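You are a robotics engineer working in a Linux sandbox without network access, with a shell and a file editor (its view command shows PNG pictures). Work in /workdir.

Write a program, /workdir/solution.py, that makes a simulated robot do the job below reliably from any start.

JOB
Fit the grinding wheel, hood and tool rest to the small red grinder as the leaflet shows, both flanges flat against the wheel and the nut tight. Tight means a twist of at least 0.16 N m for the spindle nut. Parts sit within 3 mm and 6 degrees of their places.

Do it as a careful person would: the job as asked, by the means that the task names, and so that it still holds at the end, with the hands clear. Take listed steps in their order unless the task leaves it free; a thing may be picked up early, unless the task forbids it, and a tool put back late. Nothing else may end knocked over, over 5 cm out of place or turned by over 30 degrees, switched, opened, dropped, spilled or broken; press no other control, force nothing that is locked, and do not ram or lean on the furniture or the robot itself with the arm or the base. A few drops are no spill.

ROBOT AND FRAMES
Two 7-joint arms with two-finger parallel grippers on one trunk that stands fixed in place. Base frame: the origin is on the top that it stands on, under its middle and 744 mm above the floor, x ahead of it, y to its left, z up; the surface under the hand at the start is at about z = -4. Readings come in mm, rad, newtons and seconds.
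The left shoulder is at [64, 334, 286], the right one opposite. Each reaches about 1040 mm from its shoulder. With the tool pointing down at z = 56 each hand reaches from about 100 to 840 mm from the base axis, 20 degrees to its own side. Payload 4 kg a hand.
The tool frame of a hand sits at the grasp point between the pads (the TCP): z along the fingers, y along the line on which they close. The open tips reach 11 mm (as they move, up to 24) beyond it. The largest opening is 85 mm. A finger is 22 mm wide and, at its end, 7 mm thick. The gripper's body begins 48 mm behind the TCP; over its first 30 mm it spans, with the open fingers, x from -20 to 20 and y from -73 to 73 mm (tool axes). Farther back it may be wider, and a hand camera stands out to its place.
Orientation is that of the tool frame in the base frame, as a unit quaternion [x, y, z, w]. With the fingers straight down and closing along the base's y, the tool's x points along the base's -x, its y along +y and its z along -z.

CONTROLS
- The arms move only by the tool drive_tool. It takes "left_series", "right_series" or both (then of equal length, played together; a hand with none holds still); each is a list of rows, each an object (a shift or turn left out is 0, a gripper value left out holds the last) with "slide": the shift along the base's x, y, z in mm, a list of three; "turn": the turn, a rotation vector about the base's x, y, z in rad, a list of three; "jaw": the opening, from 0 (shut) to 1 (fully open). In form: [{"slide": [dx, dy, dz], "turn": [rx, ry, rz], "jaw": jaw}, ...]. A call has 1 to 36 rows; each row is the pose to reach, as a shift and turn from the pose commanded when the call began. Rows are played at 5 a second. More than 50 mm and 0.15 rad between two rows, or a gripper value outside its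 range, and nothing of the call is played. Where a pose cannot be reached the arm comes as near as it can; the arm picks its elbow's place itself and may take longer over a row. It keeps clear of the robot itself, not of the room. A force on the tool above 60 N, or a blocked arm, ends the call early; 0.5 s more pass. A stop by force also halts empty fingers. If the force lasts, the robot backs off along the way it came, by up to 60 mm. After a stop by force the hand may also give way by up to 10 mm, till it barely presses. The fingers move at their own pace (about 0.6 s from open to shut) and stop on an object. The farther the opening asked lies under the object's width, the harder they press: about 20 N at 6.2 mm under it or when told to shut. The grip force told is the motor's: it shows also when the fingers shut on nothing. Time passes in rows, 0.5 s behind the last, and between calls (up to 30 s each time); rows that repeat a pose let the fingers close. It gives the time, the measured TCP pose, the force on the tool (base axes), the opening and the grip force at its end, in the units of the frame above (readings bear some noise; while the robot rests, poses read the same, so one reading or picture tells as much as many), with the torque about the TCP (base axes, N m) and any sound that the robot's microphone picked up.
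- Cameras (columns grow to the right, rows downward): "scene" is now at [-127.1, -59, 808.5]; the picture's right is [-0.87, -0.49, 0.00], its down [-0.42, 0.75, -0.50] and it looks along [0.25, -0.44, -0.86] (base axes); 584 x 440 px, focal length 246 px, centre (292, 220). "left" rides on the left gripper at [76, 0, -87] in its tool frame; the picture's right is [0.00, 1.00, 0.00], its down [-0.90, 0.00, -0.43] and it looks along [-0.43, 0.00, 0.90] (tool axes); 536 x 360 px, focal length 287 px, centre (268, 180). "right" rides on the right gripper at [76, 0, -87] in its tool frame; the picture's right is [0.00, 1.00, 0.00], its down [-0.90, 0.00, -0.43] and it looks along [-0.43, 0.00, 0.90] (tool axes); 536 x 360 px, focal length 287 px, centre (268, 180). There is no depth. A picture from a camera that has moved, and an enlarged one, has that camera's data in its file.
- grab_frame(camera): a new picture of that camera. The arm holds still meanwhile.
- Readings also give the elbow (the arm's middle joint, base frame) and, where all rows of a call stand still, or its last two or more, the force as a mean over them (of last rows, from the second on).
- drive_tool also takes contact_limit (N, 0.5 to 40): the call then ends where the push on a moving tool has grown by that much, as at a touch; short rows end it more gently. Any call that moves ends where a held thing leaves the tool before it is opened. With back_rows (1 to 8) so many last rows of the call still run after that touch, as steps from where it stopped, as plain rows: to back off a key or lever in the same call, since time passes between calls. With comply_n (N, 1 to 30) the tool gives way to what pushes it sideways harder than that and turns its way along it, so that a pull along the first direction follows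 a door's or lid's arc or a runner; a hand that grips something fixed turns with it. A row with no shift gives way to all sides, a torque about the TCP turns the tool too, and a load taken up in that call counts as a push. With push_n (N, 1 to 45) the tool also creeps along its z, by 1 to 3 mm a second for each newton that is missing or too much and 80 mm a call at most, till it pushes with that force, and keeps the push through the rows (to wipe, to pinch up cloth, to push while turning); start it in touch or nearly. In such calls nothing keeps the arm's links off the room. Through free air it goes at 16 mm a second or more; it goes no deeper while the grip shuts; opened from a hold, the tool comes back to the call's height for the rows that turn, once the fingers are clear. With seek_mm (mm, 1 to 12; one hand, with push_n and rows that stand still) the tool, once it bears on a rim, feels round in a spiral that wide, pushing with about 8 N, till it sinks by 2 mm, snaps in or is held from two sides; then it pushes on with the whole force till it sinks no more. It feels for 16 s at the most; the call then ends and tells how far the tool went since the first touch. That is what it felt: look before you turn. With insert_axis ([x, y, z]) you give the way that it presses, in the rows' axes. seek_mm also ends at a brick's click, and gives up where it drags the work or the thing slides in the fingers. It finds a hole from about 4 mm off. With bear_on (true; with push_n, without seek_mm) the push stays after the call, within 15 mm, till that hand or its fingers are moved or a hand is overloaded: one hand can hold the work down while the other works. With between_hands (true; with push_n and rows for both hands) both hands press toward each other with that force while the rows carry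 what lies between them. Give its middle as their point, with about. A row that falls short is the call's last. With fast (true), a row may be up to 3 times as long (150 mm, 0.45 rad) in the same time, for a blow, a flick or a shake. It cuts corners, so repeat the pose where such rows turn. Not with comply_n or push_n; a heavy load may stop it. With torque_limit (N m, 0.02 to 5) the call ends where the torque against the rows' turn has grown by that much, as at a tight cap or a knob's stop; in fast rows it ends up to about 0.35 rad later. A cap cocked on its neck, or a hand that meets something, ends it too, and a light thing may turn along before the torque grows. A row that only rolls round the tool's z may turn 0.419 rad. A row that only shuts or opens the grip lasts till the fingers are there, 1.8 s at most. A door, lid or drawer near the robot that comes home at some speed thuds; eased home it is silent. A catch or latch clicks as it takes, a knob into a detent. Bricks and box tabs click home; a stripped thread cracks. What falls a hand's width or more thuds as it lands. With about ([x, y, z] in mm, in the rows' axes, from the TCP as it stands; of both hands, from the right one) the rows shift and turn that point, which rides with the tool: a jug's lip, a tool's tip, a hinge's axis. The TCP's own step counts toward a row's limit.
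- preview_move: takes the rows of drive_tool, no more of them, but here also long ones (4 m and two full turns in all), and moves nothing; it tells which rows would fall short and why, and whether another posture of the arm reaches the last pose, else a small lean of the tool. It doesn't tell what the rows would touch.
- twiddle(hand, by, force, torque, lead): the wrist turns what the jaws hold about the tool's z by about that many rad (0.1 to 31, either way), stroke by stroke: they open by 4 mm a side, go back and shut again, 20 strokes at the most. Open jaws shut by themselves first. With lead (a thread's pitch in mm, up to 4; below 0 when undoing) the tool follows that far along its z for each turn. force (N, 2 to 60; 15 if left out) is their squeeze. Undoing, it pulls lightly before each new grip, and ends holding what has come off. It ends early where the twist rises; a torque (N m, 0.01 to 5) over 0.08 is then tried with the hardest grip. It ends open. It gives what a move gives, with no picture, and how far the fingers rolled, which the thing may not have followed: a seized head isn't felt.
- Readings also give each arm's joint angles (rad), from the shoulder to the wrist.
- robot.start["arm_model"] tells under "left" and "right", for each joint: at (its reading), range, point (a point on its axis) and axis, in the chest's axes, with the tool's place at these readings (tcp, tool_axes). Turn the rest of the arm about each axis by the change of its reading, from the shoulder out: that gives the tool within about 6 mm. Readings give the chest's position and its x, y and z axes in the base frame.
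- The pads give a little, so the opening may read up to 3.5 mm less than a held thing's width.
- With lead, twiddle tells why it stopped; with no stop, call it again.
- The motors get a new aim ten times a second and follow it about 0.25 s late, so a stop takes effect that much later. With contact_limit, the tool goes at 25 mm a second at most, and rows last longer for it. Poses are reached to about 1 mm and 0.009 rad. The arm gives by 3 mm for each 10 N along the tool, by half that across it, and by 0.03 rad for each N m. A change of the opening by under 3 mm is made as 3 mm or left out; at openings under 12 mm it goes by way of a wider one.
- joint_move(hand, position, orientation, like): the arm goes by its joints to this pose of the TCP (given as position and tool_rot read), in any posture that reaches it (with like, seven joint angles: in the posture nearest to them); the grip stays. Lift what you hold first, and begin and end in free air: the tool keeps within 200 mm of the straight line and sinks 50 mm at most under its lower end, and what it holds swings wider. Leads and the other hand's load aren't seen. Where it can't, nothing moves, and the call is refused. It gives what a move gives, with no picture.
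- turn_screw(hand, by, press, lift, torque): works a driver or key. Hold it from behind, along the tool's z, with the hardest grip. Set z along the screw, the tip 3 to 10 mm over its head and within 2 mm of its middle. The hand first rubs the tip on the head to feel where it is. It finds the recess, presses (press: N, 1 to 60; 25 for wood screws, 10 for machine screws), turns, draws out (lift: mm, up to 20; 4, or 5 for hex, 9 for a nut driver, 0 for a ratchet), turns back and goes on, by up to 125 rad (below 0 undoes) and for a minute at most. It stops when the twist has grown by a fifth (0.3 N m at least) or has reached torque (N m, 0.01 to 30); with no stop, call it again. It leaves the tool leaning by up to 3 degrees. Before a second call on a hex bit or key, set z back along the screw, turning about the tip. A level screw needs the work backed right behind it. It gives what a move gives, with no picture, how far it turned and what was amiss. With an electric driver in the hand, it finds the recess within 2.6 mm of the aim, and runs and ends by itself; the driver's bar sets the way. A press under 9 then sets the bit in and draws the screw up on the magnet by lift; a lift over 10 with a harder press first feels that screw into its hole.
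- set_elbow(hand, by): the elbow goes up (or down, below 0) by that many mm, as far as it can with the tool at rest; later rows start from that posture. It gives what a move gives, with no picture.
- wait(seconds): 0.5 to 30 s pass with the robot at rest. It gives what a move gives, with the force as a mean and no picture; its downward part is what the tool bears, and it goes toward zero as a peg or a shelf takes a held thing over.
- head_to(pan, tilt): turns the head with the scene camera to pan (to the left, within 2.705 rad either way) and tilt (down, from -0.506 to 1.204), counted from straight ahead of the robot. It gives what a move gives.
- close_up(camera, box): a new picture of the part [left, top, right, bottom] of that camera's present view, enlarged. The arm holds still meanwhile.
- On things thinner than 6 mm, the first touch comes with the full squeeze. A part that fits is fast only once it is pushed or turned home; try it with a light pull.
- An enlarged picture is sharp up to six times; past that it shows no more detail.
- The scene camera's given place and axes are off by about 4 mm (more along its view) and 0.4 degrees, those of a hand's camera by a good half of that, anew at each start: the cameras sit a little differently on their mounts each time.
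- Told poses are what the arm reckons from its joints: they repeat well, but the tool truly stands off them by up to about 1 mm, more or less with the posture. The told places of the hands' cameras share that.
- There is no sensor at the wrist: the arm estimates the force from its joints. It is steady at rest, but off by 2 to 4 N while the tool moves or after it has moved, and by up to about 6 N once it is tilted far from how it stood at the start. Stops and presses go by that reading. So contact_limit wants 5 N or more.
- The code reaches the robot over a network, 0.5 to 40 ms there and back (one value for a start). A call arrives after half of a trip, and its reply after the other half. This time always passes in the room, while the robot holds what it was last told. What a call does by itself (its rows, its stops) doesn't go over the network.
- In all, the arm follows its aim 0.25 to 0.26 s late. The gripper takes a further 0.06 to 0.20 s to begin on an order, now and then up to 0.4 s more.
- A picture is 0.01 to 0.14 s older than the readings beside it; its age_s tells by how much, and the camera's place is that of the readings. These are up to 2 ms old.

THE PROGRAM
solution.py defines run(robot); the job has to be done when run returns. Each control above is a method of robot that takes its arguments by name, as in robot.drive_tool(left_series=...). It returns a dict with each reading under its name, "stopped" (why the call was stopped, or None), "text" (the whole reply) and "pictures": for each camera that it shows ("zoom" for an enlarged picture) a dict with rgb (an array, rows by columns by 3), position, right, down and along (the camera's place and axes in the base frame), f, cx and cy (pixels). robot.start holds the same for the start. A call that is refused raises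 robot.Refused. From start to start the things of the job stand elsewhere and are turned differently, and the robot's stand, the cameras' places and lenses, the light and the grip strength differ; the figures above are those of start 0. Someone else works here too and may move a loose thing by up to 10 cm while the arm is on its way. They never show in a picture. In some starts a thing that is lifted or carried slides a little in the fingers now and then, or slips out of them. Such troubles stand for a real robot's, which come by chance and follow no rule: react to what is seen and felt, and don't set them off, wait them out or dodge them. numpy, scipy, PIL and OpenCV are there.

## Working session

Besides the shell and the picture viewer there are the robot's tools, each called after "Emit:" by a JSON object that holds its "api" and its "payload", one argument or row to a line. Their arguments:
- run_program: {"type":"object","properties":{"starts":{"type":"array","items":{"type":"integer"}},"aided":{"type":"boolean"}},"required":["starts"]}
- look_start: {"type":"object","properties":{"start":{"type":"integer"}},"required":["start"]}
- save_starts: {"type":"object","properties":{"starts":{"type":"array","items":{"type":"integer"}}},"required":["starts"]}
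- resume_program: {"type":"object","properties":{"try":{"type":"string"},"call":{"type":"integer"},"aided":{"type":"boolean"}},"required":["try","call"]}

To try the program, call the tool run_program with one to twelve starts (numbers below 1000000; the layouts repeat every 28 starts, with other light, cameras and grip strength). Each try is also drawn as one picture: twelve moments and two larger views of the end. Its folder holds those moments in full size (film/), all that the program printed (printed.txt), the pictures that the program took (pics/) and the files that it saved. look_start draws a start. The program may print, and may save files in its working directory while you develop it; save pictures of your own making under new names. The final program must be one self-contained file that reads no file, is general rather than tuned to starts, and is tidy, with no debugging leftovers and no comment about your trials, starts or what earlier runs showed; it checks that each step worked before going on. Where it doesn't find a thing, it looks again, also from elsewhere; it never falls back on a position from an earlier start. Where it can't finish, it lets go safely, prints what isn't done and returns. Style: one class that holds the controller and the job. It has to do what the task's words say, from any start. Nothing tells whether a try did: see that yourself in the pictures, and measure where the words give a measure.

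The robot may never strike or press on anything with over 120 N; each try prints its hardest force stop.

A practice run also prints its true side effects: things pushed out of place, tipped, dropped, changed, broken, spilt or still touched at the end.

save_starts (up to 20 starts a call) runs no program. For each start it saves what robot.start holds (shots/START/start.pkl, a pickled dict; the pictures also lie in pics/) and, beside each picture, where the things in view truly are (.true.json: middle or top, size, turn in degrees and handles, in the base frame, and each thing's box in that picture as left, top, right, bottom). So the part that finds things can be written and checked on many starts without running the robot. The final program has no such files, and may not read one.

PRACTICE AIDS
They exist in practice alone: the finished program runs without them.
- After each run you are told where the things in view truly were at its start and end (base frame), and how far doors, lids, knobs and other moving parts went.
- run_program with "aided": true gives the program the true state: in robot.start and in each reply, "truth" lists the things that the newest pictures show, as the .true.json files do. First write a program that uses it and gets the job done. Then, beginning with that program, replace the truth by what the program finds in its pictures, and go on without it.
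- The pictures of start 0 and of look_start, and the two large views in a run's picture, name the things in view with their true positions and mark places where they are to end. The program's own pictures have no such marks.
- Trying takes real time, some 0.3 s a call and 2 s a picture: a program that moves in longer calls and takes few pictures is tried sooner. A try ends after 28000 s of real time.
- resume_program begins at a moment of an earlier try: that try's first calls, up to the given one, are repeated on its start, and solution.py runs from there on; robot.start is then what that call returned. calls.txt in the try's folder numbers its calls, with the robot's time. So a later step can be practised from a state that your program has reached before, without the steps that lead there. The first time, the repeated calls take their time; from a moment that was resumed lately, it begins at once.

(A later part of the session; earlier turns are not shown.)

```bash
cd /workdir && cat src/a_geom.py src/b_shape.py src/c_kit.py
```

```text
"""Fits the grinding wheel, the hood and the tool rest to the small grinder.

Things are found by laying edge models of them over the hand cameras' pictures.
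Lengths are in mm and angles in rad. A pose is a 4 x 4 matrix; that of a part of
the kit also carries the kit's size, which is measured on the grinder.
"""
import collections
import functools
import itertools

import cv2
import numpy as np
from scipy.spatial.transform import Rotation

X, Y, Z = np.eye(3)
HANDS = ("right", "left")


# ---------------------------------------------------------------- poses

def unit(v):
    return v / np.maximum(np.linalg.norm(v, axis=-1, keepdims=True), 1e-12)


def wrap(angle):
    return (angle + np.pi) % (2 * np.pi) - np.pi


def pose_of(place=(0, 0, 0), axes=np.eye(3)):
    pose = np.eye(4)
    pose[:3, :3], pose[:3, 3] = axes, place
    return pose


def shift(x=0.0, y=0.0, z=0.0):
    return pose_of((x, y, z))


def turn(vector):
    return pose_of(axes=cv2.Rodrigues(np.array(vector, float))[0])


def sized(size):
    return pose_of(axes=size * np.eye(3))


def rigid(pose):
    """The pose without its size."""
    return pose_of(pose[:3, 3], unit(pose[:3, :3].T).T)


def carry(pose, points):
    return np.asarray(points, float) @ pose[:3, :3].T + pose[:3, 3]


def inverse(pose):
    return np.linalg.inv(pose)


def heading(pose):
    return np.arctan2(pose[1, 0], pose[0, 0])


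def difference(start, goal):
    """The shift and the rotation vector, in base axes, that lead from one pose to another."""
    spin = rigid(goal)[:3, :3] @ rigid(start)[:3, :3].T
    return goal[:3, 3] - start[:3, 3], Rotation.from_matrix(spin).as_rotvec()


def nudged(pose, slide, spin=(0, 0, 0)):
    """The pose shifted, and turned about its own origin, in base axes."""
    return pose_of(pose[:3, 3] + slide, turn(spin)[:3, :3] @ pose[:3, :3])


DOWN, ABOUT_FACE = turn(np.pi * X), turn(np.pi * Z)


# ---------------------------------------------------------------- edge models
# A model is made of pieces: "edge" rows are points with their tangents, "flank" rows lie on
# a surface round the x axis, "paint" rows are points whose colour differs from the bench's by
# one of the tints, and a "solid" is a convex body that hides things and stands in the way.

TINTS = {"red": (3.3, -3.3, 0), "green": (-3.3, 3.3, 0), "grey": (-4, 0, 4), "yellow": (0, 4, -4),
         "pale": (0.8, 0.8, 0.8)}


def line(start, end, step):
    start, end = np.array(start, float), np.array(end, float)
    count = max(1, int(np.linalg.norm(end - start) / step + 0.43))
    points = start + np.outer((np.arange(count) + 0.5) / count, end - start)
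    return [("edge", np.hstack([points, np.tile(unit(end - start), (count, 1))]))]


def loop(corners, step):
    return [piece for a, b in zip(corners, corners[1:] + corners[:1]) for piece in line(a, b, step)]


def oblong(x, y, z, half_x, half_y, step):
    return loop([(x + i * half_x, y + j * half_y, z) for i, j in ((1, 1), (-1, 1), (-1, -1), (1, -1))], step)


def paint(tint, *coordinates):
    return [("paint", np.array(list(itertools.product(*coordinates, [list(TINTS).index(tint)])), float))]


def ring(x, radius, step, span=(0, 2 * np.pi)):
    count = max(8, int(radius * (span[1] - span[0]) / step))
    angle = span[0] + (np.arange(count) + 0.5) / count * (span[1] - span[0])
    cos, sin, zero = np.cos(angle), np.sin(angle), np.zeros(count)
    return [("edge", np.stack([zero + x, radius * cos, radius * sin, zero, -sin, cos], 1))]


def block(low, high):
    return [("solid", np.column_stack([np.vstack([-np.eye(3), np.eye(3)]), np.r_[np.negative(low), high]]))]


def box(low, high, step):
    pieces = block(low, high)
    for corner in itertools.product((0, 1), repeat=3):
        for axis in np.flatnonzero(np.array(corner) == 0):
            start = np.where(corner, high, low).astype(float)
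            pieces += line(start, start + np.eye(3)[axis] * (high[axis] - low[axis]), step)
    return pieces


def drum(x0, r0, x1, r1):
    angle = np.arange(24) * np.pi / 12
    slope = (r1 - r0) / (x1 - x0)
    sides = np.stack([np.full(24, -slope), np.cos(angle), np.sin(angle),
                      np.full(24, r0 - slope * x0 - 0.009 * max(r0, r1))], 1) / np.hypot(1, slope)
    return [("solid", np.vstack([sides, [-1, 0, 0, -x0], [1, 0, 0, x1]]))]


def cone(x0, r0, x1, r1, step):
    count = max(1, int(np.hypot(x1 - x0, r1 - r0) / step + 0.43))
    rows = [(x0 + t * (x1 - x0), r0 + t * (r1 - r0), (r1 - r0) / (x1 - x0), side)
            for t in (np.arange(count) + 0.5) / count for side in (-1, 1)]
    return [("flank", np.array(rows))] + drum(x0, r0, x1, r1)


def disc(x0, x1, radius, step):
    return cone(x0, radius, x1, radius, step) + ring(x0, radius, step) + ring(x1, radius, step)


def model_of(pieces):
    def rows(kind, width):
        return np.vstack([np.zeros((0, width))] + [data for name, data in pieces if name == kind])
    return {"edge": rows("edge", 6), "flank": rows("flank", 4), "paint": rows("paint", 4),
            "solid": [data for name, data in pieces if name == "solid"]}


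def gaps(model, pose, points):
    """How far points in the base frame are, at least, from the model's solids."""
    local = carry(inverse(pose), points).astype(np.float32)
    apart = [(planes[:, :3].astype(np.float32) @ local.T - planes[:, 3:].astype(np.float32)).max(0)
             for planes in model["solid"]]
    return np.min(apart, 0) * np.linalg.norm(pose[:3, 0])


def hidden(model, points, eye):
    """Which points the model's solids hide from the eye, all in the model's frame."""
    covered = np.zeros(len(points), bool)
    for planes in model["solid"]:
        out = points @ planes[:, :3].T - planes[:, 3] + 0.05
        rate = (eye - points) @ planes[:, :3].T
        cross = -out / np.where(np.abs(rate) < 1e-9, 1e-9, rate)
        enter = np.where(rate <= -1e-9, cross, 0).max(1).clip(0)
        covered |= enter < np.where(rate > -1e-9, cross, 1).min(1).clip(None, 1)
    return covered


def outline(model, eye):
    """Points and tangents of the edges that the eye sees, in the model's frame."""
    x, radius, slope, side = model["flank"].T
    cos = (radius + slope * (eye[0] - x)) / max(np.hypot(eye[1], eye[2]), 1e-6)
    angle = np.arctan2(eye[2], eye[1]) + side * np.arccos(cos.clip(-1, 1))
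    flank = np.stack([x, radius * np.cos(angle), radius * np.sin(angle),
                      np.ones_like(x), slope * np.cos(angle), slope * np.sin(angle)], 1)
    rows = np.vstack([model["edge"], flank[np.abs(cos) < 0.98]])
    rows = rows[~hidden(model, rows[:, :3], eye)]
    return rows[:, :3], rows[:, 3:]


# ---------------------------------------------------------------- the kit, at its nominal size
# The grinder's frame has its origin in the spindle's shoulder, x out along the spindle and z up.
# Every part's frame lies parallel to it once the part is fitted.

SPINDLE_HEIGHT, THREAD_START, SPINDLE_END, PITCH = 99.0, 64.5, 67.3, 1.75
SOCKET_X, SOCKET_Y, SOCKET_TOP, PEG_DEPTH, PLATE_TOP, BOARD = 32.0, 82.5, -31.5, 23.0, -93.0, 9.0


def grinder_model():
    pieces = cone(0, 6.35, 48, 6.35, 2) + ring(48, 6.35, 1.5) + drum(48, 6.35, THREAD_START, 6.35)
    pieces += cone(THREAD_START, 5, SPINDLE_END, 5, 1) + ring(SPINDLE_END, 5, 1) + disc(-12, 0, 9.5, 2)
    pieces += cone(-26, 22.1, -12, 19.05, 2) + ring(-12, 19.05, 3) + ring(-26, 22.1, 3)
    pieces += cone(-39.5, 46, -26, 22.1, 5) + drum(-48, 50.2, -39.5, 46)
    pieces += cone(-190, 50.2, -48, 50.2, 6) + drum(-208, 35, -190, 50.2)
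    pieces += block((-170, -39, PLATE_TOP), (-60, 39, -30)) + block((-28, -8, 22), (-12, 8, 40))
    for y in (-SOCKET_Y, SOCKET_Y):
        pieces += box((SOCKET_X - 11, y - 11, PLATE_TOP), (SOCKET_X + 11, y + 11, SOCKET_TOP), 3)
        pieces += oblong(SOCKET_X, y, SOCKET_TOP, 7.7, 7.7, 2)
    pieces += oblong(-75.75, 0, PLATE_TOP, 135.25, 94.8, 6)
    pieces += block((-211, -94.8, -SPINDLE_HEIGHT), (59.5, 94.8, PLATE_TOP))
    pieces += paint("red", (-180, -140, -100, -55), (-30, 30), [0]) + paint("red", [-20], [0], [0])
    return model_of(pieces + paint("grey", (10, 50), (-55, 0, 55), [PLATE_TOP]))


def bored(pieces, faces, bore):
    return model_of(pieces + ring(faces[0], bore, 1.2) + ring(faces[1], bore, 1.2))


def flange_model(hub_side):
    pieces = disc(-2.5, 2.5, 24, 2) + disc(*sorted((2.5 * hub_side, 7.5 * hub_side)), 12.1, 1.5)
    return bored(pieces + paint("yellow", [0], (-12, 12), (-12, 12)), (-2.5 * hub_side, 7.5 * hub_side), 7.3)


def hood_model():
    span = (0.012, 2.176)
    pieces = ring(-16, 74, 3, span) + ring(16, 74, 3, span) + ring(-16, 56.8, 3, span)
    for angle in span:
        out = np.array([0, np.cos(angle), np.sin(angle)])
        pieces += line(74 * out - 16 * X, 74 * out + 16 * X, 2) + line(74 * out - 16 * X, 57 * out - 16 * X, 3)
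    cuts = np.linspace(*span, 17)
    for start, end in zip(cuts, cuts[1:]):
        out = np.array([0, np.cos((start + end) / 2), np.sin((start + end) / 2)])
        pieces += paint("red", [0], [73 * out[1]], [73 * out[2]])
        for inner, x in ((71, 16), (57.1, -14)):
            pieces.append(("solid", np.array([
                [*out, 73.75], [*-out, -inner], [-1, 0, 0, 16], [1, 0, 0, x],
                [0, np.sin(start), -np.cos(start), 0.04], [0, -np.sin(end), np.cos(end), 0.04]])))
    return model_of(pieces + box((-6, SOCKET_Y - 6, -54.5), (6, SOCKET_Y + 6, 13), 3))


GRINDER = grinder_model()
COLLAR = bored(disc(-6.75, 6.75, 11.5, 1.2) + paint("grey", [0], (-6, 6), (-6, 6)), (-6.75, 6.75), 7.3)
BUSH = bored(disc(-7, 7, 9.8, 1.2) + ring(-7.8, 9, 1.2) + ring(7.8, 9, 1.2) + drum(-7.8, 9, 7.8, 9)
             + paint("green", [0], (-5, 5), (-5, 5)), (-7.8, 7.8), 7.3)
NUT = bored(cone(-5.5, 16.8, 5.5, 16.8, 1.5) + ring(-6.5, 15.8, 1.5) + ring(6.5, 15.8, 1.5)
            + drum(-6.5, 15.8, 6.5, 15.8) + paint("grey", [0], (-8, 8), (-8, 8)), (-6.5, 6.5), 6.25)
WHEEL = bored(disc(-8, 8, 62.5, 4) + paint("pale", [0], (-37, 37), (-37, 37)), (-8, 8), 10.5)
REST = model_of(box((-24, -16, -10), (24, 16, 0), 2) + box((-24, -16, 0), (24, -13.2, 4.8), 2)
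                + box((-6, -5.5, -53), (6, 6.5, -10), 2) + paint("grey", (-17, 0, 17), (-9, 9), [-5]))
HOLDER = model_of(box((-75, -40, 0), (75, 40, BOARD), 4) + box((-61, -11, BOARD), (-39, 11, 34), 3)
                  + box((39, -11, BOARD), (61, 11, 34), 3))
LEAFLET = model_of(loop([(-210, -96, 2), (210, -96, 2), (210, 92, 265), (-210, 92, 265)], 12)
                   + [piece for t in (0.03, 0.97)
                      for piece in paint("pale", np.linspace(-200, 200, 7), [188 * t - 96], [265 * t])]
                   + [("solid", np.array([[1, 0, 0, 210], [-1, 0, 0, 210], [0, 1, 0, 96], [0, 0, 1, 265],
                                          [0, 0, -1, 0], [0, -0.8135, 0.5815, 79.2]]))])

# A part: its model, where it sits on the grinder, how wide it is between the fingers, and for those
# that go on the spindle their radius, their faces and their pocket (middle, half length, half width, top).
Part = collections.namedtuple("Part", "model seat width radius faces pocket", defaults=[None] * 3)
PARTS = {
    "collar": Part(COLLAR, (6.75, 0, 0), 23, 11.5, (-6.75, 6.75), (-124.3, 11.3, 14, 13.8)),
    "inner flange": Part(flange_model(-1), (21, 0, 0), 48, 24, (-7.5, 2.5), (-79.9, 7, 24, 19)),
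    "bush": Part(BUSH, (31.3, 0, 0), 19.6, 9.8, (-7.8, 7.8), (-35, 12.1, 12.6, 13.1)),
    "wheel": Part(WHEEL, (31.5, 0, 0), 16, 62.5, (-8, 8), (115.5, 12.5, 53, 32)),
    "outer flange": Part(flange_model(1), (42, 0, 0), 48, 24, (-2.5, 7.5), (15.2, 7, 24, 19)),
    "nut": Part(NUT, (56, 0, 0), 34, 17, (-6.5, 6.5), (60.5, 11.1, 18.1, 15.7)),
    "hood": Part(hood_model(), (SOCKET_X, 0, 0), 32),
    "tool rest": Part(REST, (SOCKET_X, -SOCKET_Y - 0.5, -1.5), 48),
}
STACK = [name for name, part in PARTS.items() if part.pocket]


def rack_model():
    pieces = box((-150, -55, 0), (150, 55, BOARD), 8)
    pieces += paint("yellow", np.linspace(-135, 135, 6), (-42, 42), [BOARD])
    for x, half_x, half_y, top in (PARTS[name].pocket for name in STACK):
        pieces += oblong(x, 0, top, half_x, half_y, 6) + block((x - half_x, -half_y, 0), (x + half_x, half_y, top))
    return model_of(pieces)


def in_rack(name):
    return shift(PARTS[name].pocket[0], 0, BOARD + PARTS[name].radius)


RACK = rack_model()
```

```bash
cd /workdir && cat src/d_vision.py src/e_arm.py src/f_grasp.py
```

```text
# ---------------------------------------------------------------- pictures

def view_of(picture, mount=np.eye(4), screens=()):
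    """A picture with its camera's pose. Screens are (model, pose) pairs that hide things in it."""
    axes = np.column_stack([picture["right"], picture["down"], picture["along"]])
    camera = pose_of(picture["position"], Rotation.from_matrix(axes).as_matrix())
    rgb = np.asarray(picture["rgb"], np.float32)
    return {"camera": camera @ mount, "f": picture["f"], "centre": np.array([picture["cx"], picture["cy"]]),
            "rgb": rgb, "tone": np.log(cv2.GaussianBlur(rgb, (0, 0), 0.6) + 0.5 * rgb.mean() + 1),
            "screens": list(screens)}


def to_pixels(view, local):
    return view["centre"] + view["f"] * local[..., :2] / np.maximum(local[..., 2:], 1.0)


def project(view, points):
    return to_pixels(view, carry(inverse(view["camera"]), points))


def on_level(view, pixels, z):
    """Where the rays through pixels meet the level plane at z."""
    flat = (np.asarray(pixels, float) - view["centre"]) / view["f"]
    rays = np.concatenate([flat, np.ones_like(flat[..., :1])], -1) @ view["camera"][:3, :3].T
    eye = view["camera"][:3, 3]
    return eye + rays * (z - eye[2]) / np.minimum(rays[..., 2:], -1e-3)


def in_sight(view, points, skip=None):
    pixels = project(view, points)
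    seen = ((pixels > 2) & (pixels < np.array(view["rgb"].shape[1::-1]) - 2)).all(-1)
    for model, pose in view["screens"]:
        if model is not skip:
            back = inverse(pose)
            seen[seen] = ~hidden(model, carry(back, points[seen]), carry(back, view["camera"][:3, 3]))
    return seen


def seen_edges(view, model, pose):
    points, tangents = outline(model, carry(inverse(pose), view["camera"][:3, 3]))
    seen = in_sight(view, carry(pose, points), skip=model)
    return points[seen], tangents[seen]


def sample(image, pixels):
    """Bilinear samples at a two-dimensional array of pixel places."""
    grid = np.asarray(pixels, np.float32) - 0.5
    return cv2.remap(image, grid[..., 0], grid[..., 1], cv2.INTER_LINEAR, borderMode=cv2.BORDER_REPLICATE)


def probe(view, model, pose, reach):
    """The picture's edges that lie within reach of each seen edge point, across it."""
    points, tangents = seen_edges(view, model, pose)
    if len(points) < 3:
        return None
    local = inverse(view["camera"]) @ pose
    pixels = to_pixels(view, carry(local, points))
    along = unit(to_pixels(view, carry(local, points + 0.1 * tangents)) - pixels)
    normals = np.stack([-along[:, 1], along[:, 0]], 1)
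    zoom = view["f"] / np.median(carry(local, points)[:, 2])
    half = int(np.clip(reach * zoom, 2, 60)) + 3
    steps = np.arange(-half, half + 1.0)
    across = pixels[:, None] + steps[:, None] * normals[:, None]
    strips = [np.mean([sample(view["tone"], across + (k + j) * along[:, None]) for j in (-0.5, 0.5)], 0)
              for k in (-2, 0, 2)]
    slopes = np.array([strip[:, 2:] - strip[:, :-2] for strip in strips])
    mean = slopes.mean(0)
    strength = np.sqrt(np.maximum((mean ** 2).sum(-1) - 1.5 * slopes.var(0).sum(-1), 0))
    before, middle, after = strength[:, :-2], strength[:, 1:-1], strength[:, 2:]
    peak = (middle > before) & (middle >= after)
    offsets = steps[2:-2] + peak * 0.5 * (before - after) / np.minimum(before - 2 * middle + after, -1e-9)
    halo = cv2.dilate(middle.astype(np.float32), np.ones((1, 7), np.uint8))
    weights = peak * middle ** 2 / (middle ** 2 + 0.07 ** 2) * (middle > 0.3 * halo)
    return {"points": points, "pixels": pixels, "normals": normals,
            "offsets": offsets, "weights": weights, "zoom": zoom}


def fit(scene, spread, blurs):
    """Adjusts parameters till the edges of scene(parameters), a list of (view, model, pose), lie on
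    the pictures' edges. The parameters start at 0 and are expected within about their spread; blurs
    are the distances over which edges attract, stage by stage. Returns the parameters and, for each
    entry of the scene, the numbers of edge points that are confirmed and that are in sight."""
    spread = np.asarray(spread, float)
    values = np.zeros(len(spread))

    def misses(trial):
        return [((project(view, carry(pose, found["points"])) - found["pixels"]) * found["normals"]).sum(1)
                for (view, _, pose), found in zip(scene(trial), probes) if found]

    for blur in blurs:
        probes = [probe(view, model, pose, 3 * blur) for view, model, pose in scene(values)]
        live = [found for found in probes if found]
        if not live:
            break
        rates = [np.stack(columns, 1) / 1e-3
                 for columns in zip(*(misses(values + 1e-3 * step) for step in np.diag(spread)))]
        change = np.zeros(len(spread))
        for _ in range(8):
            matrix, pull = np.eye(len(spread)), -values / spread
            for found, rate in zip(live, rates):
                sigma = max(0.7, blur * found["zoom"])
                odds = found["weights"] * np.exp(-0.5 * ((found["offsets"] - (rate @ change)[:, None]) / sigma) ** 2)
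                total = odds.sum(1) + 1e-9
                weight = total / (total + 0.15) / sigma ** 2
                matrix += rate.T @ (rate * weight[:, None])
                pull += rate.T @ (weight * (odds * found["offsets"]).sum(1) / total)
            change = np.linalg.solve(matrix, pull)
        values = values + change * spread
    return values, np.array([support(*entry) for entry in scene(values)])


def support(view, model, pose):
    """The numbers of edge points that the picture confirms, and that are in sight."""
    found = probe(view, model, pose, 0.5)
    if not found:
        return 0.0, 0
    near = np.abs(found["offsets"]) < max(1.0, 0.25 * found["zoom"])
    return (found["weights"] * near).max(1).sum(), len(near)


def share(counts):
    confirmed, in_view = np.reshape(counts, (-1, 2)).sum(0)
    return confirmed / (in_view + 5)


def best_of(results):
    return max(results, key=lambda result: result[0])


def refine(views, members, pose, spread, blurs, axes=np.eye(3)):
    """Fits the pose of a thing whose members are (model, pose) pairs. The spread is that of its shift and
    its turn along the axes, and of its size. Returns the share of its edges that is confirmed, and the pose."""
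    def placed(values):
        return nudged(pose, axes @ values[:3], axes @ values[3:6]) @ sized(1 + values[6])

    values, counts = fit(lambda trial: [(view, model, placed(trial) @ local)
                                        for view in views for model, local in members],
                         np.maximum(spread, 1e-7), blurs)
    return share(counts), placed(values)


def cue_maps(view, slack, bench):
    """Maps of where edges of eight directions lie within slack pixels, followed by one for each tint."""
    tone = view["tone"]
    across, down = cv2.Sobel(tone, -1, 1, 0) / 4, cv2.Sobel(tone, -1, 0, 1) / 4
    spot = cv2.getStructuringElement(cv2.MORPH_ELLIPSE, (2 * int(slack) + 1,) * 2)
    maps = []
    for cos, sin in ((np.cos(angle), np.sin(angle)) for angle in np.arange(8) * np.pi / 8):
        slope = (np.linalg.norm(across * cos + down * sin, axis=2)
                 - 1.5 * np.linalg.norm(down * cos - across * sin, axis=2)).clip(0)
        near = cv2.GaussianBlur(cv2.dilate(slope ** 2 / (slope ** 2 + 0.08 ** 2), spot), (0, 0), slack / 2)
        maps.append(near - 0.8 * cv2.blur(near, (int(12 * slack),) * 2))
    grid = np.stack(np.meshgrid(np.arange(4, tone.shape[1], 8), np.arange(4, tone.shape[0], 8)), -1)
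    ground = on_level(view, grid, bench + 15)
    clear = in_sight(view, ground)
    close = clear & (np.linalg.norm((ground - view["camera"][:3, 3])[..., :2], axis=-1) < 600)
    ground_tone = np.median(tone[4::8, 4::8][close | ~close.any()], 0)
    maps += [cv2.GaussianBlur(((tone - ground_tone) @ tint).clip(0, 1), (0, 0), slack / 2) - 0.3
             for tint in TINTS.values()]
    maps = np.array(maps, np.float32) * cv2.resize(clear.astype(np.float32), tone.shape[1::-1])
    maps[:, [0, -1]] = 0
    return maps


def cues(view, members, pose, count=70):
    """Points of a thing in the base frame, each with the number of the map that should show it."""
    edges, paints = [], []
    for model, local in members:
        placed = pose @ local
        points, tangents = outline(model, carry(inverse(placed), view["camera"][:3, 3]))
        along = project(view, carry(placed, points + 0.1 * tangents)) - project(view, carry(placed, points))
        direction = np.round(np.arctan2(along[:, 0], -along[:, 1]) * 8 / np.pi) % 8
        edges.append(np.column_stack([carry(placed, points), direction]))
        paints.append(np.column_stack([carry(placed, model["paint"][:, :3]), model["paint"][:, 3] + 8]))
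    edges = np.vstack(edges)
    return edges[np.linspace(0, len(edges) - 1, count).astype(int)], np.vstack(paints)


def search(view, members, stances, bench, slack, centre, radius, keep=5):
    """The likeliest poses of a thing that stands within radius of centre in one of the stances, which
    are its poses at x = y = 0. Slack is the search's grain in mm."""
    eye, height = view["camera"][:3, 3], view["rgb"].shape[0]
    zoom = view["f"] / np.linalg.norm(eye - (*centre[:2], bench))
    slack = max(slack, 1.5 / zoom)
    maps = cue_maps(view, slack * zoom, bench)
    maps = maps.reshape(-1, maps.shape[2])
    back = inverse(view["camera"])
    tiles = int(np.ceil(4 * radius / (eye[2] - bench)))
    strips = np.array_split(np.arange(-radius, radius + 1, 1.2 * slack), tiles)
    found = []
    for xs, ys in itertools.product(strips, repeat=2):
        places = np.stack(np.meshgrid(xs + centre[0], ys + centre[1], [0.0]), -1).reshape(-1, 3)
        places = places[np.linalg.norm(places[:, :2] - centre[:2], axis=1) <= radius]
        places = places[in_sight(dict(view, screens=()), places + bench * Z)][:32000]
        if not len(places):
            continue
        middle = places.mean(0)
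        offsets = ((places - middle) @ back[:3, :3].T).astype(np.float32)
        for stance in stances:
            edges, paints = cues(view, members, shift(*middle) @ stance)
            rows = np.vstack([edges, paints])
            weights = np.r_[np.full(len(edges), 1 / len(edges)), np.full(len(paints), 0.5 / len(paints))]
            x, y, z = offsets.T[:, :, None] + carry(back, rows[:, :3]).T[:, None].astype(np.float32)
            scale = np.float32(view["f"]) / np.maximum(z, 1)
            across = x * scale + np.float32(view["centre"][0] - 0.5)
            down = (y * scale + np.float32(view["centre"][1] - 0.5)).clip(0, height - 1)
            scores = cv2.remap(maps, across, down + (height * rows[:, 3]).astype(np.float32),
                               cv2.INTER_NEAREST) @ weights.astype(np.float32)
            found.append((scores.max(), shift(*places[scores.argmax()]) @ stance))
    best = []
    for score, pose in sorted(found, key=lambda entry: -entry[0]):
        if len(best) < keep and all(np.linalg.norm(pose[:3, 3] - other[:3, 3]) > 4 * slack
                                    or np.linalg.norm(pose[:3, :3] - other[:3, :3]) > 0.6 for _, other in best):
            best.append((score, pose))
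    return best


# ---------------------------------------------------------------- the robot

UPPER_ARM, FOREARM, HAND, FULL_OPENING = 420.8, 314.3, 309.6, 85.0
JOINT_SIGNS = {"right": np.array([1, 1, -1, 1, -1, 1, -1]), "left": np.array([-1, 1, 1, 1, 1, 1, 1])}
SWIVELS = np.linspace(-1.0, 1.0, 11)
TRUNK = model_of(block((-80, -48, 0), (50, 48, 170)) + block((-200, -25, 170), (25, 25, 700))
                 + block((-260, -110, 700), (-40, 110, 900)))
COLUMN = model_of(drum(0, 50, 700, 50) + drum(0, 75, 8, 75))
BENCH = model_of(block((-3000, -3000, -100), (3000, 3000, 0)))


def tip_reach(width):
    """How far the finger tips stand beyond the TCP at this opening."""
    return np.sqrt(57.5 ** 2 - (width / 2 - 5.7) ** 2) - 33.4


@functools.lru_cache(None)
def fingers(width):
    """The gripper as its own camera sees it, in the tool's frame."""
    tip, half, pieces = tip_reach(width), width / 2, []
    for side in (-1, 1):
        inner, seam, outer, root = side * half, side * (half + 1.6), side * (half + 6.65), tip - 37.5
        for y in (inner, seam, outer):
            pieces += line((11, y, root + 1), (11, y, tip - 3), 2)
        pieces += line((-11, inner, root + 12), (-11, inner, tip - 3), 2)
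        pieces += line((-8, inner, tip), (8, inner, tip), 2) + line((-10, inner, root), (10, inner, root), 2)
        for z in (root, tip - 3.45):
            pieces += line((11, seam, z), (11, outer, z), 1)
        for x, near, far, low, high in ((11, 0, 6.65, root, tip), (9, 6.65, 14, root, tip - 17),
                                        (19.5, 3, 45, -80, root - 1)):
            y = sorted((side * (half + near), side * (half + far)))
            pieces += block((-x, y[0], low), (x, y[1], high))
    return model_of(pieces)


def hand_balls(width):
    """Balls that wrap the hand, in the tool's frame: place, radius and the room wanted round each."""
    tip, half = tip_reach(width), width / 2
    rows = [(0, 0, z, 46, 35) for z in range(-120, -320, -48)]
    for side in (-1, 1):
        rows += [(x * wide, side * (half + y), tip - z, 1, 2.5)
                 for x in (-1, 0, 1) for y in (1, 6) for wide, z in ((8, 1), (10, 6), (10, 20), (10, 36))]
        rows += [(0, side * (half + 9), tip - 28, 7, 5), (0, side * (half + 15), tip - 50, 14, 6)]
        rows += [(x, side * y, -50, 2, 6) for x in (-18, 18) for y in (8, 35, 62)]
        rows += [(0, side * y, -75, 22, 12) for y in (16, 51)] + [(70, side * 25, -105, 28, 25)]
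    return np.array(rows, float)


def roll_bend_roll(axes):
    return np.stack([np.arctan2(axes[..., 1, 2], axes[..., 0, 2]), np.arccos(axes[..., 2, 2].clip(-1, 1)),
                     np.arctan2(axes[..., 2, 1], -axes[..., 2, 0])], -1)


def solve_arm(shoulder, tools):
    """Joint angles by tool pose and swivel of the elbow, and the wrist's distance by tool pose."""
    wrists = tools[:, :3, 3] - HAND * tools[:, :3, 2] - shoulder
    distance = np.linalg.norm(wrists, axis=1)
    span = distance.clip(110, UPPER_ARM + FOREARM - 0.01)[:, None, None]
    out = unit(wrists)[:, None]
    side = unit(np.cross(Z, out))
    along = (UPPER_ARM ** 2 - FOREARM ** 2 + span ** 2) / (2 * span)
    bow = np.cos(SWIVELS)[:, None] * np.cross(out, side) + np.sin(SWIVELS)[:, None] * side
    elbows = along * out + np.sqrt(UPPER_ARM ** 2 - along ** 2) * bow
    upper, fore = unit(elbows), unit(wrists[:, None] - elbows)
    hinge = unit(np.cross(upper, fore))
    wrist_axes = np.stack([np.cross(hinge, fore), hinge, fore], -2) @ (tools[:, None, :3, :3] * [-1, -1, 1])
    return np.concatenate([roll_bend_roll(np.stack([np.cross(hinge, upper), hinge, upper], -1)),
                           np.arccos((upper * fore).sum(-1, keepdims=True).clip(-1, 1)),
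                           roll_bend_roll(wrist_axes)], -1), distance


def squeeze(room, wanted):
    """A cost that is 0 with the room wanted, 1 with none, and soars beyond."""
    lack = 1 - room / wanted
    return lack.clip(0, 1) ** 2 + (lack > 1) * (8 + 2 * lack)


def strain(shoulder, courses):
    """How hard each course, a series of tool poses, is on the joints; and the posture to begin it in."""
    joints, distance = solve_arm(shoulder, courses.reshape(-1, 4, 4))
    joints = joints.reshape(*courses.shape[:2], len(SWIVELS), 7)
    distance = distance.reshape(*courses.shape[:2], 1)
    rolls = np.abs(np.unwrap(joints[..., 4::2], axis=1))
    cost = (squeeze(distance - 249, 35) + squeeze(726 - distance, 50) + squeeze(2.0 - joints[..., 5], 0.2)
            + squeeze(joints[..., 5] - 0.15, 0.3) + squeeze(2.98 - rolls, 0.3).sum(-1)).max(1) + SWIVELS ** 2
    return cost.min(1), joints[np.arange(len(cost)), 0, cost.argmin(1)]


def polar(shoulder, tool, last_joint):
    """A tool pose as the wrist's bearing, distance and height, and the tool's tilt and spin seen from
    there. The spin is counted the way the last joint is wound."""
    wrist = tool[:3, 3] - HAND * tool[:3, 2] - shoulder
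    bearing = np.arctan2(wrist[1], wrist[0])
    upright = turn(-bearing * Z) @ tool @ DOWN
    tilt = unit(np.cross(Z, upright[:3, 2])) * np.arccos(upright[2, 2].clip(-1, 1))
    spin = wrap(heading(turn(-tilt) @ upright) + last_joint) - last_joint
    return np.array([bearing, np.hypot(*wrist[:2]), wrist[2], *tilt[:2], spin])


def from_polar(shoulder, values):
    bearing, distance, height, tilt_x, tilt_y, spin = values
    return (shift(*shoulder) @ turn(bearing * Z) @ shift(distance, 0, height) @ turn((tilt_x, tilt_y, 0))
            @ turn(spin * Z) @ DOWN @ shift(z=HAND))


# ---------------------------------------------------------------- ways to hold the parts

Grasp = collections.namedtuple("Grasp", "tool width cost")
Plan = collections.namedtuple("Plan", "cost hand grasp part roll")
ROLLS = (0, -0.15, 0.15, -0.3, 0.3, -0.5, 0.5, -0.75, 0.75)


def grasps(name, size):
    """Ways to hold a part, with the tool's pose given in the part's frame."""
    part = PARTS[name]

    def pinch(tips, cost, width=part.width):
        return Grasp(tips @ DOWN @ shift(z=-tip_reach(width * size)), width * size, cost)

    if name == "wheel":
        return [pinch(shift(z=30 * size) @ turn(side * np.pi / 2 * Z), 0) for side in (-1, 1)]
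    if name == "hood":
        return [pinch(turn(-angle * X) @ shift(z=71 * size) @ turn((angle + lean) * X) @ shift(z=-15)
                      @ turn(side * np.pi / 2 * Z), 1.05 - angle + lean ** 2 + 0.8 * (side < 0))
                for angle in (1.05, 0.65, 0.25) for lean in ROLLS if abs(angle + lean) < 1.25 for side in (-1, 1)]
    if name == "tool rest":
        return [pinch(shift(z=-4) @ turn(quarter * np.pi / 2 * Z) @ turn(lean * Y) @ shift(z=-11),
                      cost + lean ** 2, 48 if quarter % 2 else 32)
                for quarter, cost in enumerate((0.5, 0.5, 0.5, 0)) for lean in ROLLS]
    depth = min((BOARD + part.radius - part.pocket[3]) * size - 2.4, 8)
    return [pinch(shift(x=out) @ turn(lean * Y) @ shift(z=-over), 0.03 * out + 2 * lean ** 2 + 1 - over / depth)
            for out in (0, 3, 6, 9) for lean in (0, -0.2, 0.2, -0.4, 0.4) for over in (depth, 0.7 * depth)]


def likenesses(name):
    """Turns that leave a part looking the same, as far as a hand may follow them."""
    if name not in STACK:
        return [np.eye(4)]
    flips = [np.eye(4)] if "flange" in name else [np.eye(4), ABOUT_FACE]
    return [flip @ turn(roll * X) for flip in flips for roll in ROLLS]


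def approach(tool):
    """The poses by which the tool comes to a grip, along its fingers."""
    return [tool @ shift(z=-back) for back in (130, 45, 0)]
```

```bash
cd /workdir && sed -n 1,300p src/g_job.py
```

```text
# ---------------------------------------------------------------- the job

COMPASS = np.array([(np.cos(angle), np.sin(angle)) for angle in np.arange(16) * np.pi / 8])
COARSE, FINE = (5, 3, 2, 1.2, 0.7, 0.4), (2, 1.3, 0.8, 0.5, 0.3, 0.15)
ALONE = np.eye(4)
IMPOSSIBLE, PLAY, STAND_OFF, TIGHT = 9, 10, 14, 0.16


class Trouble(Exception):
    """A step did not work."""


class Lost(Trouble):
    """A part is not where it should be."""


class Fitter:
    """Drives the robot, keeps track of where things are, and does the job."""

    def __init__(self, robot):
        self.robot, self.state = robot, robot.start
        self.hand, self.parked, self.held = HANDS[0], set(), None
        self.aim = {hand: self.tool(hand) for hand in HANDS}
        self.shoulder = {hand: np.array([*robot.start["arm_model"][hand]["point"][0][:2], 0])
                         + robot.start["chest position"] for hand in HANDS}
        self.home = {hand: polar(self.shoulder[hand], self.aim[hand], 0)[0] for hand in HANDS}
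        self.lens = {hand: inverse(self.aim[hand]) @ view_of(robot.start["pictures"][hand])["camera"]
                     for hand in HANDS}
        self.mount = {camera: np.eye(4) for camera in (*HANDS, "scene")}
        self.size, self.bench, self.racked = 1.0, -4.0, list(STACK)
        self.things = {"bench": (BENCH, shift(z=self.bench)), "trunk": (TRUNK, np.eye(4))}
        self.open_room = np.zeros(len(COMPASS))
        for hand in HANDS:
            self.things[hand] = (COLUMN, shift(*self.shoulder[hand][:2]) @ turn(-np.pi / 2 * Y))
            self.note_open([self.shoulder[hand], self.aim[hand][:3, 3], -200 * X])

    # ------------------------------------------------------------ moving

    def call(self, control, **arguments):
        try:
            reply = getattr(self.robot, control)(**arguments)
        except self.robot.Refused as refusal:
            raise Trouble(f"{control} was refused: {refusal}") from refusal
        if "right_position" in reply:
            self.state = reply
        return reply

    def tool(self, hand=None):
        hand = hand or self.hand
        return pose_of(self.state[hand + "_position"], Rotation.from_quat(self.state[hand + "_tool_rot"]).as_matrix())

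    def reading(self, name):
        return np.array(self.state[f"{self.hand}_{name}"])

    def lag(self):
        """The shift and turn by which the tool stands off its aim."""
        return difference(self.aim[self.hand], self.tool())

    def play(self, poses, opening=None, **options):
        """Drives the working hand through the poses."""
        jaw = {} if opening is None else {"jaw": float(min(opening / FULL_OPENING, 1))}
        for first in range(0, len(poses), 36):
            steps = [difference(self.aim[self.hand], pose) for pose in poses[first:first + 36]]
            rows = [{"slide": slide.tolist(), "turn": spin.tolist(), **jaw} for slide, spin in steps]
            stopped = self.call("drive_tool", **{self.hand + "_series": rows}, **options)["stopped"]
            self.aim[self.hand] = self.tool() if stopped else nudged(self.aim[self.hand], *steps[-1])
            if stopped:
                raise Trouble(stopped)

    def move(self, goal, step=40, **options):
        """Drives the working hand to the goal in a straight line."""
        start = self.aim[self.hand]
        slide, spin = difference(start, goal)
        count = int(max(np.linalg.norm(slide) / step, np.linalg.norm(spin) / 0.14)) + 1
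        self.play([nudged(start, slide * k / count, spin * k / count) for k in range(1, count + 1)], **options)

    def slide(self, way, **options):
        self.move(nudged(self.aim[self.hand], way), **options)

    def jaw(self, opening):
        self.play([self.aim[self.hand]], opening)

    def by_joints(self, goal, joints):
        stopped = self.call("joint_move", hand=self.hand, position=goal[:3, 3].tolist(),
                            orientation=Rotation.from_matrix(goal[:3, :3]).as_quat().tolist(),
                            like=(joints * JOINT_SIGNS[self.hand]).tolist())["stopped"]
        self.aim[self.hand] = self.tool() if stopped else goal
        if stopped:
            raise Trouble(stopped)

    def posture(self, course):
        """Joint angles for the first pose of a course, with the upper arm not rolled over."""
        joints = strain(self.shoulder[self.hand], np.array([course]))[1][0]
        if abs(joints[2]) > np.pi / 2:
            joints[:3] = wrap(joints[0] + np.pi), -joints[1], wrap(joints[2] + np.pi)
        return joints

    def travel(self, course, opening=None):
        """Takes the working hand up, round its shoulder and down to the first pose of a course."""
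        shoulder, goal, joints = self.shoulder[self.hand], course[0], self.posture(course)
        last_joint = self.reading("joint angles")[6] * JOINT_SIGNS[self.hand][6]
        ends = [(self.aim[self.hand], last_joint), (goal, joints[6])]

        def arc(level, hump, sag, count):
            start, end = (polar(shoulder, shift(z=max(level - pose[2, 3], 0)) @ pose, last) for pose, last in ends)
            values, bow = np.linspace(start, end, count), np.sin(np.linspace(0, np.pi, count))
            values[:, 1] *= 1 - sag * bow
            values[:, 2] += hump * bow
            return [from_polar(shoulder, row) for row in values]

        shapes = np.array(list(itertools.product(np.arange(80, 481, 50), (0, 130), (0, 0.25, -0.3))))
        arcs = np.array([arc(*shape, 14) for shape in shapes])
        balls = np.vstack([hand_balls(FULL_OPENING), self.load_balls()]) + (0, 0, 0, 8, 20)
        crowding = self.crowding(arcs, balls)
        stretch = strain(shoulder, arcs.reshape(-1, 1, 4, 4))[0].reshape(len(arcs), -1)
        shape = shapes[np.argmin(crowding.max(1) + crowding.mean(1) + 0.3 * stretch.mean(1)
                                 + np.abs(shapes) @ (0.001, 0.001, 0.2))]
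        steps = np.linalg.norm([difference(*pair) for pair in itertools.pairwise(arc(*shape, 21))], axis=2)
        poses = arc(*shape, int(20 * (steps / (42, 0.135)).max()) + 2)
        self.move(poses[0])
        self.play(poses[1:], opening)
        self.arrive(self.posture([poses[-1], *course]))
        self.move(goal)
        self.arrive(joints)

    def arrive(self, joints):
        """Finishes by the joints a move through free air that fell short."""
        slide, spin = self.lag()
        if np.linalg.norm(slide) > 2.2 or np.linalg.norm(spin) > 0.03:
            self.by_joints(self.aim[self.hand], joints)

    def park(self):
        """Folds the working arm up over its column, on the side where it began."""
        base = shift(*self.shoulder[self.hand]) @ turn(self.home[self.hand] * Z)
        if self.parked or self.aim[self.hand][2, 3] < 300:
            self.travel([base @ shift(360, 0, 120) @ DOWN])
        self.by_joints(base @ shift(z=UPPER_ARM) @ turn(0.3 * Y) @ shift(z=FOREARM) @ turn(1.8 * Y)
                       @ shift(z=HAND) @ ABOUT_FACE, np.array([self.home[self.hand], 0, 0, 0.3, 0, 1.8, 0]))
        self.parked.add(self.hand)

    def use(self, hand):
        """Makes this hand the working one, with the other out of the way."""
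        if hand != self.hand and self.hand not in self.parked:
            self.park()
        self.hand = hand
        if hand in self.parked:
            ready = shift(*self.shoulder[hand]) @ turn(self.home[hand] * Z) @ shift(360, 0, 120) @ DOWN
            self.by_joints(ready, self.posture([ready]))
            self.parked.remove(hand)

    # ------------------------------------------------------------ keeping clear

    def note_open(self, points):
        """Widens the part of the room that is known to be free of walls."""
        self.open_room = np.maximum(self.open_room, (np.array(points)[:, :2] @ COMPASS.T).max(0) + 110)

    def load_balls(self):
        if not self.held:
            return np.zeros((0, 5))
        name, pose = self.held
        points = carry(pose @ sized(self.size), PARTS[name].model["edge"][::9, :3])
        return np.column_stack([points, np.tile((2, 5), (len(points), 1))])

    def crowding(self, tools, balls, skip=()):
        """A cost for each tool pose, by how near the balls that it carries come to anything."""
        points = balls[:, :3] @ np.swapaxes(tools[..., :3, :3], -1, -2) + tools[..., None, :3, 3]
        room = np.min([gaps(*thing, points.reshape(-1, 3)) for name, thing in self.things.items()
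                       if name not in skip], 0).reshape(points.shape[:-1]) - balls[:, 3]
        beyond = ((points[..., :2] @ COMPASS.T - self.open_room).max(-1) + balls[:, 3]).clip(0)
        return (squeeze(room, balls[:, 4]) + (beyond / 80) ** 2).max(-1)

    def effort(self, courses, widths, skip=()):
        """The cost of each course for each hand, with the fingers at these openings."""
        courses = np.array(courses)
        balls = np.unique(np.vstack([hand_balls(width) for width in widths]), axis=0)
        crowding = self.crowding(courses, balls, skip).max(1)
        return np.array([strain(self.shoulder[hand], courses)[0] + crowding for hand in HANDS])

    def choose(self, costs):
        """Takes up the hand with the cheapest option, and returns that option's number."""
        costs = costs + [[0.4 * (hand in self.parked)] for hand in HANDS]
        side, option = np.unravel_index(costs.argmin(), costs.shape)
        if costs[side, option] > IMPOSSIBLE:
            raise Trouble("neither hand gets there")
        self.use(HANDS[side])
        return option

    # ------------------------------------------------------------ looking

    def picture(self, camera=None, box=None):
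        camera = camera or self.hand
        screens = [thing for name, thing in self.things.items() if name not in ("bench", "trunk")]
        if camera in HANDS:
            screens += [self.things["trunk"], (fingers(self.state[camera + "_gripper_width"]), self.tool(camera))]
        if box is None:
            picture = self.call("grab_frame", camera=camera)["pictures"][camera]
        else:
            picture = self.call("close_up", camera=camera, box=box)["pictures"]["zoom"]
        return dict(view_of(picture, self.mount[camera], screens), source=camera)

    def blank_view(self):
        """The working hand's camera as it stands now, for choosing a close-up without a new picture."""
        return dict(view_of(self.robot.start["pictures"][self.hand]), source=self.hand,
                    camera=self.tool() @ self.lens[self.hand] @ self.mount[self.hand])

    def enlarge(self, view, points, margin):
        """A close-up, from where the view was taken, of these points and margin mm round them."""
        frame = np.array(view["rgb"].shape[1::-1])
        pixels = project(view, points)
        margin *= view["f"] / np.linalg.norm(np.mean(points, 0) - view["camera"][:3, 3])
        low, high = (pixels.min(0) - margin).clip(0, frame), (pixels.max(0) + margin).clip(0, frame)
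        extent = frame * np.clip(((high - low) / frame).max(), 0.2, 1)
        corner = ((low + high - extent) / 2).clip(0, frame - extent)
        return self.picture(view["source"], [int(edge) for edge in (*corner, *(corner + extent))])

    def calibrate(self):
        """Finds how the working hand's camera sits on its mount, from where it sees the fingers."""
        shots = []
        for opening, box in ((30, [148, 160, 388, 320]), (FULL_OPENING, None)):
            self.jaw(opening)
            view = dict(self.picture(box=box), screens=())
            shots.append((view, fingers(float(self.reading("gripper_width"))), self.tool()))

        def mount(values):
            return shift(*values[:3]) @ shift(z=110) @ turn(values[3:]) @ shift(z=-110)

        def attempt(guess):
            values, counts = fit(lambda trial: [(dict(view, camera=view["camera"] @ guess @ mount(trial)), *rest)
                                                for view, *rest in shots], (3, 3, 4, 0.002, 0.002, 0.004), (3, *FINE))
            return share(counts), guess @ mount(values)

        guesses = [shift(z=along) for along in (-4, 4)]
        self.mount[self.hand] = self.mount[self.hand] @ best_of(map(attempt, guesses))[1]

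    def look_at(self, target, distance, earlier=(), lowest=0):
        """Brings a hand camera to where it sees the target, away from the earlier views if it can."""
        ways = [(0, 0)] + list(itertools.product((0.3, 0.6), np.arange(8) * np.pi / 4))
        cameras = np.array([shift(*target) @ turn(bearing * Z) @ turn(tilt * Y) @ shift(z=distance)
                            @ turn(spin * Z) @ DOWN @ turn(-0.08 * X)
                            for tilt, bearing in ways for spin in np.arange(12) * np.pi / 6])
        eyes, tools = cameras[:, :3, 3], cameras @ inverse(self.lens[self.hand])
        round_it = target + 0.25 * distance * np.column_stack([COMPASS, np.zeros(len(COMPASS))])
        tall = [thing for name, thing in self.things.items() if name in (*HANDS, "trunk") or "leaflet" in name]
        unseen = np.repeat([np.any([hidden(model, carry(inverse(pose), round_it), carry(inverse(pose), eye))
                                    for model, pose in tall], 0).mean() for eye in eyes[::12]], 12)
        costs = self.effort(tools[:, None], [FULL_OPENING]) + 3 * unseen + 3 * (1 - unit(eyes - target)[:, 2])
        costs += 1 + tools[:, 2, 2] + ((lowest - tools[:, 2, 3]).clip(0) / 15) ** 2
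        costs += [0.1 * np.linalg.norm(tools[:, :3, 0] - self.aim[hand][:3, 0], axis=1) for hand in HANDS]
        for view in earlier:
            costs += 2 * np.exp(-(np.linalg.norm(eyes - view["camera"][:3, 3], axis=1) / (0.5 * distance)) ** 2)
        self.travel([tools[self.choose(costs)]], FULL_OPENING)
        return self.picture()

    def members(self, name):
        if name == "rack":
            return [(RACK, ALONE)] + [(PARTS[part].model, in_rack(part)) for part in self.racked]
        return [({"grinder": GRINDER, "leaflet": LEAFLET}.get(name) or PARTS[name].model, ALONE)]

    def stances(self, name):
        """The ways a thing may stand on the bench, and the grain of a search for it."""
        lifts, turns, slack = {
            "grinder": ([shift(z=SPINDLE_HEIGHT) @ shift(x=75)], 72, 6),
            "leaflet": ([sized(0.95), sized(1.04)], 72, 10),
            "rack": ([ALONE], 90, 5),
            "hood": ([shift(0, -25, 62)], 48, 4),
            "tool rest": ([shift(z=57)], 32, 2.5)}[name]
        return [shift(z=self.bench) @ turn(2 * np.pi * k / turns * Z) @ sized(self.size) @ lift
                for k in range(turns) for lift in lifts], slack

    def spot(self, name, view, centre, radius):
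        """Searches a view for a thing and checks the likely places in close-ups. Returns what holds, best first."""
        members, (stances, slack) = self.members(name), self.stances(name)
        spread = (5, 5, 3 * (name == "tool rest"), *[0.02 * (name == "hood")] * 2, 0.1,
                  0.03 * (name in ("grinder", "leaflet")))
        guesses, found = search(view, members, stances, self.bench, slack, centre, radius), []
        for score, pose in guesses:
            if score > max(0.25, 0.75 * guesses[0][0]):
                pose = refine([view], members, pose, spread, (1.5 * slack, slack, *COARSE[1:4]))[1]
                zoom = self.enlarge(view, carry(pose, members[0][0]["edge"][:, :3]), 20)
                confirmed, pose = refine([zoom], members, pose, spread, COARSE[1:])
                if confirmed > 0.4:
                    found.append((confirmed + 0.5 * score, pose))
        return [pose for _, pose in sorted(found, key=lambda entry: -entry[0])]

    def note(self, name, pose):
        """Records where a thing is, and with it the things that go with it."""
        model = self.members(name)[0][0]
        self.things[name] = (model, pose)
        self.note_open(carry(pose, model["edge"][:, :3]))
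        if name == "rack":
            self.things.update({part: (PARTS[part].model, pose @ in_rack(part)) for part in self.racked})
        if name == "hood":
            socket = carry(pose, (0, SOCKET_Y, -45))
            self.things["holder"] = (HOLDER, shift(*socket[:2], self.bench) @ turn(heading(pose) * Z)
                                     @ sized(self.size) @ shift(x=50))
        if name == "grinder":
            self.size = np.linalg.norm(pose[:3, 0])
            self.bench = pose[2, 3] - SPINDLE_HEIGHT * self.size
            self.things["bench"] = (BENCH, shift(z=self.bench))
```

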